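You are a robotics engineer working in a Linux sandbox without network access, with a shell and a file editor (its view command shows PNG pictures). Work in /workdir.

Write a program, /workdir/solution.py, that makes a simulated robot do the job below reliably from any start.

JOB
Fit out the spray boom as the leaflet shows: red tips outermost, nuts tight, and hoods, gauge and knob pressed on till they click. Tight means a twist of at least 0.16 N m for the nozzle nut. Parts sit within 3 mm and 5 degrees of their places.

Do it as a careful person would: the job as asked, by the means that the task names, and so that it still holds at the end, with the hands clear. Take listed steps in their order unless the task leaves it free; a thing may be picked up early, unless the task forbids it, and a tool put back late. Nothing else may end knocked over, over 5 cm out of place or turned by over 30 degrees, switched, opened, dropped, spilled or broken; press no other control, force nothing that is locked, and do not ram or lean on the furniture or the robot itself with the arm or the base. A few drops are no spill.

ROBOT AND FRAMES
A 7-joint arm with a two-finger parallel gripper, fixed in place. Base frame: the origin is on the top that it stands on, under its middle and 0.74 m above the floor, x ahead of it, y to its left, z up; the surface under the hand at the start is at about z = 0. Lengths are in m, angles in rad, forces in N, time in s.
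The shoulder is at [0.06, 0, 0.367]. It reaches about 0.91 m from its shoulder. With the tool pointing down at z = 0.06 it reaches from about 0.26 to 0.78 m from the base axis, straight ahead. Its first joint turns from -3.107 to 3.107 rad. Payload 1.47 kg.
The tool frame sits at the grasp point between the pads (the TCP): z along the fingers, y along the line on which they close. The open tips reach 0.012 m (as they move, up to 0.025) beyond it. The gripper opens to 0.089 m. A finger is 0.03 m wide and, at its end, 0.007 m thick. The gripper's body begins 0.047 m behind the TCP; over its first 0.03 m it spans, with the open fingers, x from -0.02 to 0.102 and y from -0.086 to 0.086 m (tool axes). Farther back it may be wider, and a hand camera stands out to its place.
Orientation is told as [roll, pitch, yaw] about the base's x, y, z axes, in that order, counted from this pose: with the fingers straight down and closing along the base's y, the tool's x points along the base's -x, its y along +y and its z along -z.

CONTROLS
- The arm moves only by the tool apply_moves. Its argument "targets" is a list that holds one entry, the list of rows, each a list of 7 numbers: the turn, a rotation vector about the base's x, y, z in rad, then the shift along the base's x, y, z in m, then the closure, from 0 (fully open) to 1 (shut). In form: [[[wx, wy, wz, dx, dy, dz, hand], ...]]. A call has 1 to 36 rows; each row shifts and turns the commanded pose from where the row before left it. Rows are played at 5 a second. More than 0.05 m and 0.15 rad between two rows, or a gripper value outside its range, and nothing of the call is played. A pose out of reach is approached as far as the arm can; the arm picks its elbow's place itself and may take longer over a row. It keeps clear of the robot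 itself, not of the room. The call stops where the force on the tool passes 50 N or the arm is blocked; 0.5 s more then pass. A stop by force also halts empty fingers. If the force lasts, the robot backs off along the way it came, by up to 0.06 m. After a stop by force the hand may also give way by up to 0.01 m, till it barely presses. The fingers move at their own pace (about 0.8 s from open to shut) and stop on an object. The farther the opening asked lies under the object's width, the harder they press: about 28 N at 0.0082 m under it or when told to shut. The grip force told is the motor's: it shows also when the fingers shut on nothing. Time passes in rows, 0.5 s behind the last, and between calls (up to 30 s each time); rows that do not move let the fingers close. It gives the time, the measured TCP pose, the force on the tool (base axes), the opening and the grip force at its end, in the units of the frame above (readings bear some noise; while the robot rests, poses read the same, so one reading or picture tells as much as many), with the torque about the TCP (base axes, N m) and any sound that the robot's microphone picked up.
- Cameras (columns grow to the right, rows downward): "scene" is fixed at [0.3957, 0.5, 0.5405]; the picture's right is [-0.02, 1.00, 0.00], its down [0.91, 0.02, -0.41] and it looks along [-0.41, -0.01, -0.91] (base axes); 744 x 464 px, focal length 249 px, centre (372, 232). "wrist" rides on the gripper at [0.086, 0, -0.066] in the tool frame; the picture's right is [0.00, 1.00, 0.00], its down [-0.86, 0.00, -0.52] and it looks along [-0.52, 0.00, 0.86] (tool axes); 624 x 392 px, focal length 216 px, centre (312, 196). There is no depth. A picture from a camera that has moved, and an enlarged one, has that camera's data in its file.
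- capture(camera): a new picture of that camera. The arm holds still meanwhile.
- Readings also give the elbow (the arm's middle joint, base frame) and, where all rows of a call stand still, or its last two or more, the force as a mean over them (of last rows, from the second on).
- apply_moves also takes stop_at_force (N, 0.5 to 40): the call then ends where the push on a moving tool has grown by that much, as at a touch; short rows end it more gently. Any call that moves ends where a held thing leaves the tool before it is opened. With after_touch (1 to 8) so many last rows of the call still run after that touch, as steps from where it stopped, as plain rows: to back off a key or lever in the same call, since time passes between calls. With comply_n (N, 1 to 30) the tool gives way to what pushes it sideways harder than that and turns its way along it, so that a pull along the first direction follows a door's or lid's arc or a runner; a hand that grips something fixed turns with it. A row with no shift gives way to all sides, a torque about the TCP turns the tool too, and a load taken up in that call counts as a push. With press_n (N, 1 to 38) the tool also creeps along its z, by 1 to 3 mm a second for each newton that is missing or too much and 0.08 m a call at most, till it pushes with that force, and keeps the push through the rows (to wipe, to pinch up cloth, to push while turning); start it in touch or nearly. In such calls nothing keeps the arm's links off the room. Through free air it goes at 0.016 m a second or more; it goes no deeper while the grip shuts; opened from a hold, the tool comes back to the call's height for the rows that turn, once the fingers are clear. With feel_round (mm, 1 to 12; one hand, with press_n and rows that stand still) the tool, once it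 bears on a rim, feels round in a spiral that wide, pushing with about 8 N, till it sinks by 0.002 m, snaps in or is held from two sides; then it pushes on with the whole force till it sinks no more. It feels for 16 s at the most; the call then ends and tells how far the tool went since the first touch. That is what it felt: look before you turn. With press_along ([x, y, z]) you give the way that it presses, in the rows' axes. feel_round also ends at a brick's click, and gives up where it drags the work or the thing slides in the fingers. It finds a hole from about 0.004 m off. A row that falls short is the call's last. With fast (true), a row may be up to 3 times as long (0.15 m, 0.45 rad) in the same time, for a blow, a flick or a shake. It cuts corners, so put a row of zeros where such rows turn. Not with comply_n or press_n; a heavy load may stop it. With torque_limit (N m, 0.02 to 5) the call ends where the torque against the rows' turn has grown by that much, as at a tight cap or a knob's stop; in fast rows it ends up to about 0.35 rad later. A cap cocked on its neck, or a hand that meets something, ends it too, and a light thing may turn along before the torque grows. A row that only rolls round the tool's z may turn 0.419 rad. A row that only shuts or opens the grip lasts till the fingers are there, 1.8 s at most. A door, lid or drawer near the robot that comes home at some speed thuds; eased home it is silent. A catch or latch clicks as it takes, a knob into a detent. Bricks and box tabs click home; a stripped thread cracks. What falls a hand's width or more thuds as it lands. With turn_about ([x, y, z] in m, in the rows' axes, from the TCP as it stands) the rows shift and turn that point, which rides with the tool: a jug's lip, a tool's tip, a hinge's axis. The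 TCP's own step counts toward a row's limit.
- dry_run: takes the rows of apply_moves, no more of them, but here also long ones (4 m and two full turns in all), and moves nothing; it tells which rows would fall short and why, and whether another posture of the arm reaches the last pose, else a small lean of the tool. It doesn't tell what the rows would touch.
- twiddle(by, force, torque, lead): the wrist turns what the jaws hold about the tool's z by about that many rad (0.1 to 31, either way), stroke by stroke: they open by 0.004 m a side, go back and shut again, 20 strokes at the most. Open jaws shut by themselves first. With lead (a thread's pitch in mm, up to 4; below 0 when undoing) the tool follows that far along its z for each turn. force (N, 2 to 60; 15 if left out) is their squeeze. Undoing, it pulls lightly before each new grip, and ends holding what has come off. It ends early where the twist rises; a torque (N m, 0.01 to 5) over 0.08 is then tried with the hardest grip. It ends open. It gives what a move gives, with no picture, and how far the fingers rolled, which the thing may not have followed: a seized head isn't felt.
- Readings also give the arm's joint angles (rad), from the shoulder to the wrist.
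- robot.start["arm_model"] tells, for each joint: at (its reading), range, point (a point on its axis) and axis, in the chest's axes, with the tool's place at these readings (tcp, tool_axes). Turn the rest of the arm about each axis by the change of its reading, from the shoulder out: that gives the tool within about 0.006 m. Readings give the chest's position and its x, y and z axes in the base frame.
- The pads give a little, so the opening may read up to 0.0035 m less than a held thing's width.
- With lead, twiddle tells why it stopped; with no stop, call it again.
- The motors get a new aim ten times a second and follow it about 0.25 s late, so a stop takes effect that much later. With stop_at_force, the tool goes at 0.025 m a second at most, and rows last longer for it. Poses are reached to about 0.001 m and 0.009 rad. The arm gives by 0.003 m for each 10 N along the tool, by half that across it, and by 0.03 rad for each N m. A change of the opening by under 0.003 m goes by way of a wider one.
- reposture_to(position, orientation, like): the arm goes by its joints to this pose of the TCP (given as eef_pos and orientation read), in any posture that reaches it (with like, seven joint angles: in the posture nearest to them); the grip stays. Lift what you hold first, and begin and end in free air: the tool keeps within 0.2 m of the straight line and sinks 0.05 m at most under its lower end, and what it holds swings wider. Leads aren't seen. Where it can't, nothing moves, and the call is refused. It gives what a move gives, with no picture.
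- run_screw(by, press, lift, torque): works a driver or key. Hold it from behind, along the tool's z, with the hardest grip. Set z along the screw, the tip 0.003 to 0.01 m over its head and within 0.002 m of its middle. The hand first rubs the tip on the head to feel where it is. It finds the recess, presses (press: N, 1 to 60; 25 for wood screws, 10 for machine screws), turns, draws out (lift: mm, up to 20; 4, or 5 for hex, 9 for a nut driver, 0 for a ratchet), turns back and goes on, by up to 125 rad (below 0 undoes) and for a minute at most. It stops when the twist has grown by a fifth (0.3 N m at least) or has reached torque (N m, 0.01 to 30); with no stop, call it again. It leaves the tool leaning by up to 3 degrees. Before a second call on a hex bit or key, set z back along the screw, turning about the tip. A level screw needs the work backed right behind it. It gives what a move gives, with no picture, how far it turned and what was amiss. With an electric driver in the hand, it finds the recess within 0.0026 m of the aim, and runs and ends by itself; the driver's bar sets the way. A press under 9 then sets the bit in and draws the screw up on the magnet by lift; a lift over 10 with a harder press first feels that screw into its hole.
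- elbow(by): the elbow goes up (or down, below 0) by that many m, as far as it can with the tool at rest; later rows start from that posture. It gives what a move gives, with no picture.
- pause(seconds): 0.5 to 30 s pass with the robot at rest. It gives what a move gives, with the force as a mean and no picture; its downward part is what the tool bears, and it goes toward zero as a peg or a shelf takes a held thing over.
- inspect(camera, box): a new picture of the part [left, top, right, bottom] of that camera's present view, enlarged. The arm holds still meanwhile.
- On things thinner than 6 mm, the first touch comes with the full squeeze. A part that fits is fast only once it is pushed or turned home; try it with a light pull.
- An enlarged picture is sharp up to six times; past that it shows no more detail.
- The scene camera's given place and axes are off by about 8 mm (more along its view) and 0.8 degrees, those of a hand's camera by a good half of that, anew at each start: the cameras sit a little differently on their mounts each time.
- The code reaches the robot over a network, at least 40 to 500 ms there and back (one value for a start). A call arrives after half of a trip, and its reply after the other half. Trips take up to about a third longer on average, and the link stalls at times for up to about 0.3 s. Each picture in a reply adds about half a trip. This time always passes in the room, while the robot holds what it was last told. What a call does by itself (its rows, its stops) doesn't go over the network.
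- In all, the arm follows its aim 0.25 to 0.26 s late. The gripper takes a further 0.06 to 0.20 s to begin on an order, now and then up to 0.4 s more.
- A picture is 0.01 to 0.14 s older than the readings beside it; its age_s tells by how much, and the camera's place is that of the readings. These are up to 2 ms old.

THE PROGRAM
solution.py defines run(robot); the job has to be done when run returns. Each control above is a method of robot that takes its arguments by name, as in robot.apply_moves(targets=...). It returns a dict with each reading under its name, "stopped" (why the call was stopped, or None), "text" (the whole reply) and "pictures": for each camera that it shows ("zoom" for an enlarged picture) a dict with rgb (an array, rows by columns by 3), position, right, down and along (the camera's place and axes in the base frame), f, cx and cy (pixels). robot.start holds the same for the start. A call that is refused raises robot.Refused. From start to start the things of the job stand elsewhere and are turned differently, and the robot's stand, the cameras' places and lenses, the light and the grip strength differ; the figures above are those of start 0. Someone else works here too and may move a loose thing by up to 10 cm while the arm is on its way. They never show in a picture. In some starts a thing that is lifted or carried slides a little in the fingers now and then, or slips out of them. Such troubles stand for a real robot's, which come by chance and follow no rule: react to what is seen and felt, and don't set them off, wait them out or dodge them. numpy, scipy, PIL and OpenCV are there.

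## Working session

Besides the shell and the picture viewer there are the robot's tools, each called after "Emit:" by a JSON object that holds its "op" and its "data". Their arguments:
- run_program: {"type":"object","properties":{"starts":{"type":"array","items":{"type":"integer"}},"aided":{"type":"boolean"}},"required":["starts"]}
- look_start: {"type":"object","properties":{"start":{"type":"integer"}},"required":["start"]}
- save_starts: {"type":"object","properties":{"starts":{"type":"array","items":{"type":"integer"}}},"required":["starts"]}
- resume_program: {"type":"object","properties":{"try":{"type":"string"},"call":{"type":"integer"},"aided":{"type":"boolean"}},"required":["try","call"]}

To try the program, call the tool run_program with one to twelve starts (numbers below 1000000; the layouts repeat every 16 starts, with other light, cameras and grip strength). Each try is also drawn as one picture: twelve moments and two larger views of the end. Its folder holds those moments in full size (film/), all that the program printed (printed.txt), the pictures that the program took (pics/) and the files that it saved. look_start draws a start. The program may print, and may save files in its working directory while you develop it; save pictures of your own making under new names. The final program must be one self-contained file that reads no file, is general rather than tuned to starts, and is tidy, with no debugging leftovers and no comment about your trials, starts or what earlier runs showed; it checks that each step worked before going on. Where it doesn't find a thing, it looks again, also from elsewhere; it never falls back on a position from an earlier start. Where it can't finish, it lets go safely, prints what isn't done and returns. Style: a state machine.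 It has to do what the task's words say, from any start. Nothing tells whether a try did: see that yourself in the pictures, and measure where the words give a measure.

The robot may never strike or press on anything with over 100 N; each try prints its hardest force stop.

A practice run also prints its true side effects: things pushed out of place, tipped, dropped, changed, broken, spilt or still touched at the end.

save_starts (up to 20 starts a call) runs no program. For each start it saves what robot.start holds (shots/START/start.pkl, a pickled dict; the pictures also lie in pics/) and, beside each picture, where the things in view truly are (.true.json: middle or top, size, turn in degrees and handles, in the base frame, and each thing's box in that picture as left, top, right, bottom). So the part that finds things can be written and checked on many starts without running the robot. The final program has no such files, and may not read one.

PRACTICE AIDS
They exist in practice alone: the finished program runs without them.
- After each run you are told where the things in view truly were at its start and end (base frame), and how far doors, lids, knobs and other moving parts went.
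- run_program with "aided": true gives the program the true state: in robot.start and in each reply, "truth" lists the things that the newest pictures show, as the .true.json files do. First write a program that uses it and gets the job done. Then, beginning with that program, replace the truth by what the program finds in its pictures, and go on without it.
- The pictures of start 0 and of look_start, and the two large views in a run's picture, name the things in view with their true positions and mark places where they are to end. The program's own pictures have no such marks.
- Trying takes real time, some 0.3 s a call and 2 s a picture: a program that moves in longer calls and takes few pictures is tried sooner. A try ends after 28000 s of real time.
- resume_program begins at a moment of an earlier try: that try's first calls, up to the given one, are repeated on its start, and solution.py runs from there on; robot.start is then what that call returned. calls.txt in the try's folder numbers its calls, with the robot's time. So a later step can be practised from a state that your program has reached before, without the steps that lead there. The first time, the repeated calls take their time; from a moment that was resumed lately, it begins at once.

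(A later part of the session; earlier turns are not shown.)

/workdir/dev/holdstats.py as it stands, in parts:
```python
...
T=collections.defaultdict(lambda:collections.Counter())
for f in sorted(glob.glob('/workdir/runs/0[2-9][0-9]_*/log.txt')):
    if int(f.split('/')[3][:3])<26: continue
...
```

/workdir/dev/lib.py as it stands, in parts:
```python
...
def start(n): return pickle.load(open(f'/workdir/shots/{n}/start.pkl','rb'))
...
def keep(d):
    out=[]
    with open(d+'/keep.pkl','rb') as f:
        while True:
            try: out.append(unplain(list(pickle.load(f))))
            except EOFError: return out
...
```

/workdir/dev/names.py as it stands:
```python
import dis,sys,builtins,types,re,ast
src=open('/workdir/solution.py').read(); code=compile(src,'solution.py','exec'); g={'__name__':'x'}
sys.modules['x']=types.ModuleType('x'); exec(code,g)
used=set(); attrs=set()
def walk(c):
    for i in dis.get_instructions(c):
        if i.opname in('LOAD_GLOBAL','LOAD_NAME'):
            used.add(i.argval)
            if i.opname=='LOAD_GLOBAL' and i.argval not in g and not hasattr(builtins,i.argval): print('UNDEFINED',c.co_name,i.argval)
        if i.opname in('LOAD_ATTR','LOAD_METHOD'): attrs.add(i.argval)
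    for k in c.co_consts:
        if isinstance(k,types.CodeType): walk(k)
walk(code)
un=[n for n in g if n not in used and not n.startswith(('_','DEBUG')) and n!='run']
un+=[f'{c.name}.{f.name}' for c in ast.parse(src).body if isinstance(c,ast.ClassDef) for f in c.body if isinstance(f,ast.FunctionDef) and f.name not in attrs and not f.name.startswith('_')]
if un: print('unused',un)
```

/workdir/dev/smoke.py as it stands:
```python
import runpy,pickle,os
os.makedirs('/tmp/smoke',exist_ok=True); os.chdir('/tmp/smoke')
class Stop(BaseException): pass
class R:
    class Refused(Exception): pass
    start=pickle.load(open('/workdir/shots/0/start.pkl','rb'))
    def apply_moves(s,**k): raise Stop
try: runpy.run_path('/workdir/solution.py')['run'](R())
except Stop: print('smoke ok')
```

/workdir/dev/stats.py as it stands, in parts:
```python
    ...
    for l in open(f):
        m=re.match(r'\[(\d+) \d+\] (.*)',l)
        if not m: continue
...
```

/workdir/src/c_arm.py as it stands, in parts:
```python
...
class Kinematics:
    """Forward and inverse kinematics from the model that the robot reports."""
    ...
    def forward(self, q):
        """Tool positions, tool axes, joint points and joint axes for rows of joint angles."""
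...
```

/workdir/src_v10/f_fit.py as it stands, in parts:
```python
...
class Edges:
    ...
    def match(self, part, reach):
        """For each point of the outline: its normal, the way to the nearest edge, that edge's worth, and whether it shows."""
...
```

```bash
cd /workdir; export OMP_NUM_THREADS=1 OPENBLAS_NUM_THREADS=1; cat > dev/t68.py <<'E'
from lib import *
import re,collections
K=Kinematics(start(0)); H=[]
for d in sorted(sum((glob.glob(f'runs/{a}_*') for a in sys.argv[1:]),[])):
    if not os.path.exists(d+'/keep.pkl'): continue
    sw=[(k[0],k[3]) for k in keep(d) if k[1]=='swing']; a=None
    for l in open(d+'/log.txt'):
        m=re.match(r'\[(\d+) \d+\] (.*)',l)
        if not m: continue
        c,t=int(m[1]),m[2]
        if t.startswith('PLAN'): plan=t
        if t=='== carry': a=c
        elif t.startswith('==') and a:
            q=[j for n,j in sw if a<n<=c]
            if q:
                z=K.forward(np.array(q))[0][:,2].max(); H.append(z)
                if z>.26: print(d[5:],int(d[-4:])%16,a,len(q),round(z,2),re.sub(r' +',' ',plan)[5:90])
            a=None
print(len(H),np.histogram(H,[0,.14,.16,.19,.22,.26,.35,1])[0])
E
python dev/t68.py 051 036 033 | cut -c1-130; grep -h "PLAN.*tip.*tilt 10" runs/0{51,36,33,31,30}_*/log.txt | sed -E 's/.*(slant [-0-9]+).*(lean [0-9]+).*/\1 \2/' | sort | uniq -c; ls runs/055_start4000/film
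```

```text
033_start2033 1 810 5 0.5 knob -> tap tilt 0->0 slant 66 foot [-20.6 0. 1. ] hc 0.29 lean 66 play 12 cost 3.91
033_start2035 3 543 2 0.32 nut -> nozzle 2 tilt 0->0 slant 0 foot [0. 0. 6.] hc 0.05 lean 0 play 12 cost 0.05
033_start2037 5 271 5 0.5 red tip -> nozzle 1 tilt 104->0 slant 102 foot [-26. 0. -5.] hc 2.76 lean 2 play 12 c
033_start2037 5 570 2 0.5 nut -> nozzle 2 tilt 0->0 slant 0 foot [-6. 0. 6.] hc 0.29 lean 0 play 12 cost 0.17
033_start2045 13 681 3 0.32 hood -> nozzle 2 tilt 0->0 slant -6 foot [ 4.7 0. 34.1] hc 0.10 lean 6 play 12 cost 0
033_start2050 2 285 3 0.32 red tip -> nozzle 4 tilt 0->0 slant 0 foot [0. 0. 8.8] hc 0.44 lean 0 play 12 cost 0.
033_start2052 4 485 3 0.45 nut -> [-0.1999 -0.2501 0.0138] tilt 180->90 slant 144 foot [-6.5 0. -5.4] hc 1.42 le
033_start2052 4 516 3 0.45 nut -> nozzle 2 tilt 90->0 slant -60 foot [9.5 0. 2.5] hc 0.03 lean 30 play 12 cost 1
033_start2052 4 556 2 0.32 nut -> nozzle 2 tilt 90->0 slant -60 foot [9.5 0. 2.5] hc 0.03 lean 30 play 12 cost 1
051_start3045 5 280 3 0.32 red tip -> nozzle 1 tilt 104->0 slant 102 foot [-26. 0. -5.] hc 2.76 lean 2 play 12 c
051_start3048 8 423 3 0.32 blue tip -> nozzle 2 tilt 104->0 slant 96 foot [-26.2 0. -2.3] hc 3.11 lean 8 play 6 
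051_start3049 9 790 3 0.32 hood -> nozzle 2 tilt 0->0 slant -12 foot [ 9.3 0. 33.4] hc 0.10 lean 12 play 12 cost
051_start3051 11 277 4 0.5 red tip -> nozzle 4 tilt 104->0 slant 102 foot [-26. 0. -5.] hc 2.76 lean 2 play 12 c
051_start3051 11 667 3 0.32 hood -> nozzle 2 tilt 0->0 slant -6 foot [ 4.7 0. 34.1] hc 0.10 lean 6 play 12 cost 0
455 [153 101 168   7  12   8   6]
      1 slant -18 lean 18
      3 slant -42 lean 62
      1 slant 102 lean 1
      7 slant 102 lean 2
      1 slant 102 lean 5
      1 slant 96 lean 8
00_0s.png
01_24s.png
02_56s.png
03_91s.png
04_116s.png
05_147s.png
06_194s.png
07_244s.png
08_306s.png
09_422s.png
10_520s.png
11_636s.png
```

```bash
cd /workdir && cp -r src src_v11 && cat dev/clean.sh && dev/clean.sh && wc solution.py && awk 'length>130' solution.py | wc -l && grep -n -i -E "debug|trial|start [0-9]|pickle|open\(" solution.py | head; python -m pyflakes solution.py 2>&1 | head
```

```text
#!/bin/bash
cd /workdir; cat src/[a-z]_*.py | sed -e 's/ as DEBUG_why//' -e 's/DEBUG_edges := //' | grep -v DEBUG > solution.py
python -m py_compile solution.py && python dev/names.py && python dev/smoke.py; wc -l solution.py; awk 'length>130' solution.py | wc -l
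smoke ok
2020 solution.py
0
  2020  12141 101692 solution.py
0
python3.13: No module named pyflakes
```

```bash
cd /workdir && wc -l src/* && cat src/j_job.py | head -420
```

```text
   115 src/a_head.py
   244 src/b_world.py
   222 src/c_arm.py
   165 src/d_eye.py
   122 src/e_find.py
   139 src/f_fit.py
   151 src/g_move.py
   211 src/h_scout.py
   244 src/i_plan.py
   442 src/j_job.py
  2055 total


# ---------------------------------------------------------------- the job

NOZZLE_SEATS = [f"nozzle {n}" for n in (1, 2, 3, 4)]
LEAFLET = {STRAINER: NOZZLE_SEATS, RED_TIP: NOZZLE_SEATS[::3], BLUE_TIP: NOZZLE_SEATS[1:3], NUT: NOZZLE_SEATS,
           HOOD: NOZZLE_SEATS, GAUGE: ["tee"], KNOB: ["tap"]}
STEPS = [(kind, seat) for kind, seats in LEAFLET.items() for seat in seats]
ATTEMPTS_PER_STEP = 14
SQUEEZE = 0.008         # how far under a part's width the fingers are asked to close
LIGHT_TOUCH, FIRM_TOUCH, SNAP_FORCE = 4, 8, 25
NUT_TORQUE, NUT_PITCH = 0.25, 2
HEAD_START = 14         # the seconds that the hand needs to get ahead of a moving part
NUDGES = [0.55 * MM * np.sqrt(n) * level(2.4 * n) for n in range(16)]   # a widening spiral


class Job:
    """The state machine: each state is a method that gives the next one."""

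    def __init__(self, robot):
        self.scene = robot.start["pictures"]["scene"]
        self.bench = Bench()
        self.arm = Arm(robot)
        self.eye = Eye(robot, self.arm)
        self.pilot = Pilot(self.arm, self.eye, self.bench, Kinematics(robot.start))
        self.scout = Scout(self.eye, self.pilot, self.bench)
        self.planner = Planner(self.pilot)
        self.troubles = (Unable, robot.Refused, ValueError, cv2.error)  # the last two: a picture that can't be used
        self.done = set()
        self.attempts = 0       # since the last step was done
        self.searches = self.inspections = 0
        self.kind = self.part = self.goal = self.hold = self.stance = None
        self.last_seen = None   # where a part went missing
        self.velocity = None    # of a part that is not at rest

    def run(self):
        state = self.locate
        while state:
            DEBUG("==", state.__name__)
            try:
                state = state()
            except self.troubles as trouble:
                DEBUG("TROUBLE", repr(trouble), self.arm.pose.p, self.arm.gap)
                print(f"{state.__name__}: {trouble}")
                self.attempts += 1
                state = {self.finish: None, self.recover: self.unfold}.get(state, self.recover)
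            if state and self.attempts > 2 * ATTEMPTS_PER_STEP:
                state = self.finish
        missing = [f"{kind.name} on {seat}" for kind, seat in STEPS if (kind, seat) not in self.done]
        print("Not done: " + ", ".join(missing) if missing else "The boom is fitted out.")

    def open_seats(self, kind):
        return [seat for seat in LEAFLET[kind] if (kind, seat) not in self.done]

    def seated(self, kind, seat, foot):
        return Part(kind, self.bench.seat(seat, foot + kind.height / 2), seat=seat)

    def go_to(self, pose, joints):
        self.pilot.travel(self.pilot.route_to(pose, joints, self.hold.part if self.arm.holding else None))

    def hover(self, stance):
        """Go to above a stance, and make sure that the way down is in reach."""
        self.stance = stance
        self.go_to(stance.pose.shifted(sum(stance.way)), stance.joints)
        if not self.arm.can_follow(stance.pose):
            raise Unable("the place is out of reach")

    def descend(self, short=0.0):
        """Go gently down to the stance, or to so much above it; tells whether something was touched on the way."""
        pose, way = self.stance.pose, self.stance.way
        poses = [pose.shifted(shift) for shift in (*way[:-1], short * UP)]
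        return any(self.arm.line(pose, step=0.004, touch=LIGHT_TOUCH) for pose in poses)

    def rise(self):
        for shift in self.stance.way if self.stance else [HOVER * UP]:
            self.arm.line(self.arm.aim.shifted(shift), step=0.01)

    # ---- getting to know the bench

    def locate(self):
        """Find the boom, and calibrate the hand camera on the rack beside it."""
        self.arm.line(self.arm.aim.shifted(max(0, 0.34 - self.arm.aim.p[2]) * UP), step=0.03)
        if not self.scout.find_boom(self.scene):
            raise Unable("the boom is not to be seen")
        for place, along, roll in (((-0.115, 0.1), 0.1, 2.4), ((-0.03, 0.16), 0.08, 0.8),
                                   ((-0.115, 0.05), 0.12, -0.8), ((-0.1, 0.14), 0.06, -2.4)):
            self.scout.views += self.scout.look_from([*place, 0.24], [-0.115, along, 0], roll)
        if self.scout.calibrate() < 3:
            raise Unable("the rack is not to be seen")
        self.scout.table = table_colour(self.scout.views, self.bench)
        return self.survey

    def survey(self):
        """Find the leaflet and the loose parts, and measure the seats."""
        bench, scout = self.bench, self.scout
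        views = scout.look_from([0.06, 0.15, 0.36], [0.1, 0.15, 0]) + scout.look_from([0.06, -0.1, 0.36], [0.1, -0.15, 0])
        bench.leaflet = find_leaflet(views, bench) if views else None
        scout.views += views
        self.last_seen = bench.boom.out([-0.1, 0, 0])
        scout.search(self.last_seen, lambda covered: covered > 0.25 and all(len(bench.loose(k)) >= k.count for k in KINDS),
                     seen_already=list(scout.views))
        scout.calibrate()
        scout.measure_seats(SEATS)
        DEBUG_KEEP("map", bench, self.eye.mount_error, scout.table)
        return self.choose

    # ---- getting a part

    def choose(self):
        """Take the leaflet's next step."""
        DEBUG_STATE(self)
        self.kind = next((kind for kind in LEAFLET if self.open_seats(kind)), None)
        self.attempts += 1
        self.hold, self.stance, self.arm.sounds = None, None, ""
        if self.attempts > ATTEMPTS_PER_STEP:
            return self.finish
        if self.kind is None:
            return self.inspect
        DEBUG("STEP", self.kind.name, self.open_seats(self.kind), self.attempts)
        for seat in self.open_seats(self.kind):
            self.part = self.bench.stack(seat)[-1]
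            if self.part.kind is self.kind:
                return self.examine_seat
        return self.observe if self.all_there() else self.search

    def all_there(self):
        return sum(part.failures < 3 for part in self.bench.loose(self.kind)) >= len(self.open_seats(self.kind))

    def search(self):
        """Look for a missing part, from another height each time."""
        self.searches += 1
        self.scout.search(self.last_seen, lambda _: self.all_there(), (CLOSE_LOOK, 0.28)[self.searches % 2])
        if not self.bench.loose(self.kind):
            self.attempts += 4
        return self.observe

    def observe(self):
        """After trouble, see whether the step's parts are at rest: one that has toppled may creep over the table."""
        for part in reversed(self.bench.loose(self.kind)):
            if self.attempts > 1 and not part.measured:
                self.part, self.velocity = part, self.scout.track(part)
                if self.velocity is not None:
                    return self.head_off
        return self.examine

    def head_off(self):
        """Wait on a creeping part's path with a finger on each side, unless it runs into something first."""
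        arm, part, due = self.arm, self.part, self.arm.time
        DEBUG_PRINT("creeps", part.kind.name, part.middle.round(3), (self.velocity * 1000).round(1))
        for lead in range(2, 2 * HEAD_START, 2):
            part.middle, due = part.middle + 2 * self.velocity, due + 2
            if self.bench.distance(part.middle[None], self.bench.loose(self.kind))[0] < part.kind.radius:
                break
            if lead >= HEAD_START and (stance := self.planner.stance_astride(part, self.velocity)):
                arm.grip(stance.opening)
                self.hover(stance)
                self.descend()
                DEBUG("astride", lead, due - arm.time)
                break
        arm.wait_until(due - 1)
        return self.steady if self.stance else self.choose

    def steady(self):
        """Hold the part still for a moment."""
        self.arm.grip(self.kind.bands[:, 2].min() - SQUEEZE / 2)
        DEBUG_PRINT("steadied", self.arm.gap)
        self.arm.let_go(self.stance.opening)
        self.rise()
        return self.choose

    def examine(self):
        """Of the step's surest parts, take the most awkward one while most seats are open, and measure its neighbours."""
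        def measure_all(parts):
            for part in parts:
                if not part.measured and part in self.bench.parts and not self.scout.study(part):
                    self.forget(part)

        seats = self.open_seats(self.kind)
        self.scout.measure_seats(seats)
        measure_all(self.bench.loose(self.kind))
        surest = sorted((part for part in self.bench.loose(self.kind) if part.measured),
                        key=lambda part: part.failures - part.score)[:len(seats)]
        self.part = part = min(surest, default=None, key=lambda part: 2 * part.failures - part.tilt)
        if part:
            measure_all([other for other in self.bench.loose()
                         if np.linalg.norm(other.middle - part.middle) < other.kind.span + part.kind.span + 0.025])
        return self.plan if part in self.bench.parts and part.measured else self.choose

    def forget(self, part):
        DEBUG_PRINT("forget", part.kind.name, part.middle.round(3))
        self.last_seen = part.middle
        if part in self.bench.parts:
            self.bench.parts.remove(part)

    def plans(self, part):
        """The part's way to a seat; else a way to open table that leads on; else one for what is in the way; else any."""
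        planner, kind = self.planner, part.kind
        seats = sorted((self.seated(kind, seat, max(kind.home, kind.rim - 0.012)) for seat in self.open_seats(kind)),
                       key=lambda goal: np.linalg.norm(goal.middle - part.middle))
        yield from planner.plans(part, seats)
        rests = list(planner.resting_places(part))
        aside = list(planner.plans(part, rests))
        yield from (plan for plan in aside if planner.leads_on(plan, seats))
        for other in planner.in_the_way(part, seats if aside else seats + rests[::4]):
            if other.measured or self.scout.study(other):
                yield from planner.plans(other, planner.resting_places(other))
        yield from aside
        yield from planner.plans(part, [rest for rest in rests if rest.tilt < 0.01], rough=True)

    def plan(self):
        plan = next(self.plans(self.part), None)
        if plan is None:
            self.part.failures, self.part.measured = self.part.failures + 1, False
            raise Unable("no way to grip the part")
        self.part, self.goal, self.hold, self.stance = plan.part, plan.goal, plan.hold, plan.pick
        DEBUG_PLAN(self)
        return self.approach

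    def approach(self):
        """Go to above the part, and see that it and the things round it are still where they were."""
        part, stance, planned = self.part, self.stance, self.part.middle
        self.arm.grip(stance.opening)
        self.hover(stance)
        part.measured = self.scout.confirm(part, RESTING)
        self.scout.take_stock(self.eye.look())
        stance.pose = stance.pose.shifted(part.middle - planned)
        if not part.measured or self.planner.spare_room(stance.pose, stance.opening, [part]) < -0.15:
            DEBUG_PRINT("changed", part.kind.name, part.measured)
            part.failures += 1
            self.planner.failed.append(stance.pose)
            return self.choose
        return self.pick

    def pick(self):
        """Close the fingers on the part and lift it."""
        arm, part, stance, hold = self.arm, self.part, self.stance, self.hold
        if self.descend() and np.linalg.norm(arm.pose.p - stance.pose.p) > 2 * MM:
            raise Unable("something is under the fingers")
        arm.settle(stance.pose, 0.7 * MM)
        DEBUG("pick miss", (arm.pose.p - stance.pose.p) * 1000)
        arm.grip(hold.width - hold.slack - SQUEEZE)
        DEBUG("gap", arm.gap, hold.width, (arm.pose.p - stance.pose.p) * 1000)
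        if not -0.0035 - hold.slack < arm.gap - hold.width < 0.0015:
            raise Unable("the part is not between the fingers")
        hold.part = Part(part.kind, arm.pose.into(part.middle) * [1, 0, 1], hold.part.axis)
        self.bench.parts.remove(part)
        arm.holding = hold.width - hold.slack
        self.rise()
        return self.carry

    # ---- fitting it

    def carry(self):
        """Take the part to above its goal."""
        stance = self.planner.stance(self.goal, self.hold.squared())
        if stance is None:
            raise Unable("no room for the hand")
        self.hover(stance)
        return self.align if self.goal.seat else self.set_down

    def align(self):
        """See whether the part has slid in the fingers, and bring it in line with its seat."""
        tool, axes = self.arm.pose, self.stance.pose.R
        held = self.hold.part.out_of(tool)
        fit, score = fit_in_hand(DEBUG_edges := self.scout.edges_of(held), held)
        DEBUG_HELD(self, held)
        DEBUG_KEEP("held", fit, [DEBUG_edges], score, held)
        DEBUG("in hand", (fit.at(0) - held.at(0)) @ tool.R * 1000, score, DEBUG_TRUTH(fit))
        if score > FAINT_FIT:
            self.hold.part = self.hold.part.shifted((fit.at(0) - held.at(0)) @ tool.R * [1, 0, 1])
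        self.stance.pose = Pose(self.goal.middle - axes @ self.hold.squared().part.middle, axes)
        return self.insert

    def insert(self):
        """Lower the part into its seat; where it catches on the rim, try again a little aside."""
        arm, kind, foot, depth = self.arm, self.kind, self.hold.part.at(0), self.goal.at(0)[2]

        def lower(pose, height, step, force):
            """Take the part's foot toward a height; gives the height that it gets to."""
            arm.line(pose.shifted((height - pose.out(foot)[2]) * UP), step=step, touch=force)
            DEBUG("foot", height, arm.pose.out(foot)[2], (arm.pose.p - self.stance.pose.p)[:2] * 1000, arm.reply["force"])
            return arm.pose.out(foot)[2]

        along_pads = across(self.stance.pose.R[:, 1])[0]
        lower(self.stance.pose, max(thing.top for thing in self.bench.stack(self.goal.seat)) + 0.007, 0.004, LIGHT_TOUCH)
        caught = kind.rim
        for nudge in NUDGES:
            pose = self.stance.pose.shifted(nudge + 0.5 * (nudge @ along_pads) * along_pads)
            lower(pose, max(kind.rim, caught - MM) + 0.003, 0.002, kind.touch)
            caught = lower(pose, kind.rim - 0.0035, 0.0006, kind.touch)
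            if caught > kind.rim - 0.0014:
                continue
            beyond, force = (0.008, SNAP_FORCE) if kind.fitting == "snap" else (0.002, LIGHT_TOUCH)
            if lower(pose, depth - beyond, 0.001, force) < (kind.rim + depth) / 2 or kind.fitting == "screw":
                DEBUG_NUDGE(kind, nudge)
                if kind.fitting != "snap" or "snap" in arm.sounds or arm.is_hemmed_in():
                    return self.release
                break
        self.bench.stack(self.goal.seat)[0].measured = False
        raise Unable("the part does not go in")

    def set_down(self):
        self.descend(short=0.008)
        self.arm.line(self.stance.pose.shifted(-0.006 * UP), step=0.0008, touch=2)
        return self.release

    def release(self):
        part = self.part
        part.become(self.hold.part.out_of(self.arm.pose), measured=False)
        part.seat = self.goal.seat
        self.bench.parts.append(part)
        self.hold = None
        self.arm.let_go(self.stance.opening)
        self.rise()
        return self.check if part.seat else self.choose

    def sits_square(self):
        offset = self.part.at(0) - self.bench.seat(self.part.seat, self.kind.rim)
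        DEBUG("judge", offset * 1000, np.degrees(self.part.tilt))
        return np.linalg.norm(offset[:2]) < 0.004 and offset[2] < 0.002 and self.part.tilt < 0.17

    def check(self):
        """A quick look whether the part has stayed on its seat."""
        part, kind = self.part, self.kind
        part.become(self.seated(kind, part.seat, kind.home))
        there = self.scout.confirm(part, SEATED, np.arange(0, kind.rim - kind.home + 0.002, MM), GOOD_FIT)
        return self.fasten if there and self.sits_square() else self.examine_seat

    def examine_seat(self):
        """A close look at the seat. A part that is only perched on it counts as loose again."""
        if not self.scout.study_on_seat(self.part):
            self.forget(self.part)
        elif self.sits_square():
            return self.fasten
        DEBUG_PRINT("not seated", self.kind.name)
        self.part.seat = None
        return self.choose

    def fasten(self):
        part, kind = self.part, self.kind
        part.become(self.seated(kind, part.seat, np.clip(part.at(0)[2], kind.home, kind.rim - 0.002)))
        return self.tighten if kind.fitting == "screw" else self.accept if "snap" in self.arm.sounds else self.press

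    def stand_over(self, height, gap):
        """Go to above the seated part, to bring the finger ends to this height on it. The hand leans only if it must."""
        for lean in np.radians([0, 2, -2, 4, -4, 7, -7]):
            axis = slanted(lean)
            held = Part(self.kind, finger_reach(gap) * UP + (self.kind.height / 2 - height) * axis, axis)
            if stance := self.planner.stance(self.part, Hold(held, gap)):
                self.hover(stance)
                return stance
        raise Unable("no room for the hand")

    def tighten(self):
        arm = self.arm
        stance = self.stand_over(0.006, self.kind.bands[0, 2])
        arm.grip(stance.opening)
        if self.descend():
            raise Unable("something is under the fingers")
        arm.settle(stance.pose, 0.6 * MM)
        tight = any(arm.screw(26, NUT_TORQUE, NUT_PITCH) for _ in range(3))
        self.rise()
        if not tight:
            raise Unable("the nut does not get tight")
        return self.press

    def press(self):
        """Press the part home with the finger ends, and feel how high it then stands."""
        arm, kind = self.arm, self.kind
        gap = 0.002 if kind.fitting == "push" else kind.bands[0, 2] - 0.0095
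        pose = self.stand_over(kind.height + 0.012, gap).pose
        arm.grip(gap)
        home = kind.home + kind.height + finger_reach(gap)
        beyond, force = (0.011, SNAP_FORCE) if kind.fitting == "snap" else (0.005, FIRM_TOUCH)
        if not self.descend():
            for height, step in ((home + 0.003, 0.0015), (home - beyond, 0.0005)):
                arm.line(pose.shifted((height - pose.p[2]) * UP), step=step, touch=force)
        proud = arm.pose.p[2] - home
        DEBUG("proud", proud * 1000, arm.reply["force"])
        self.rise()
        if abs(proud) > 0.0022:
            raise Unable("the part is not at its height")
        return self.accept

    def accept(self):
        self.part.become(self.seated(self.kind, self.part.seat, self.kind.home))
        self.done.add((self.kind, self.part.seat))
        self.attempts = 0
        return self.choose

    # ---- trouble, and the end

    def recover(self):
        """Get clear after trouble. A part that is still held is put on open table."""
        arm = self.arm
        if self.stance:
            self.planner.failed.append(self.stance.pose)
        if not arm.holding and self.hold:
            if self.part in self.bench.parts:
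                self.part.failures, self.part.measured = self.part.failures + 1, False
            else:
                self.last_seen = arm.pose.p
                if self.goal.seat and np.linalg.norm((arm.pose.p - self.goal.middle)[:2]) < 0.04:
                    self.bench.parts.append(self.goal)
            arm.let_go(max(arm.gap, self.hold.width + 0.006))
            self.hold = None
        if arm.pose.p[2] < 0.17:
            self.rise()
        if not arm.holding:
            return self.choose if self.last_seen is not None else self.locate
        self.hold.askew = 0
        rests = self.planner.resting_places(self.hold.part.out_of(arm.pose))
        self.goal = next((rest for rest in rests if self.planner.stance(rest, self.hold)), self.goal)
        return self.carry

    def unfold(self):
        """Where the hand can't rise straight, take it by the joints to a high and easy pose."""
        self.go_to(*self.pilot.hub(self.arm.pose))
        return self.recover
```

```bash
cd /workdir && cp solution.py dev/clean_v11.py
```

```text
(no output)
```

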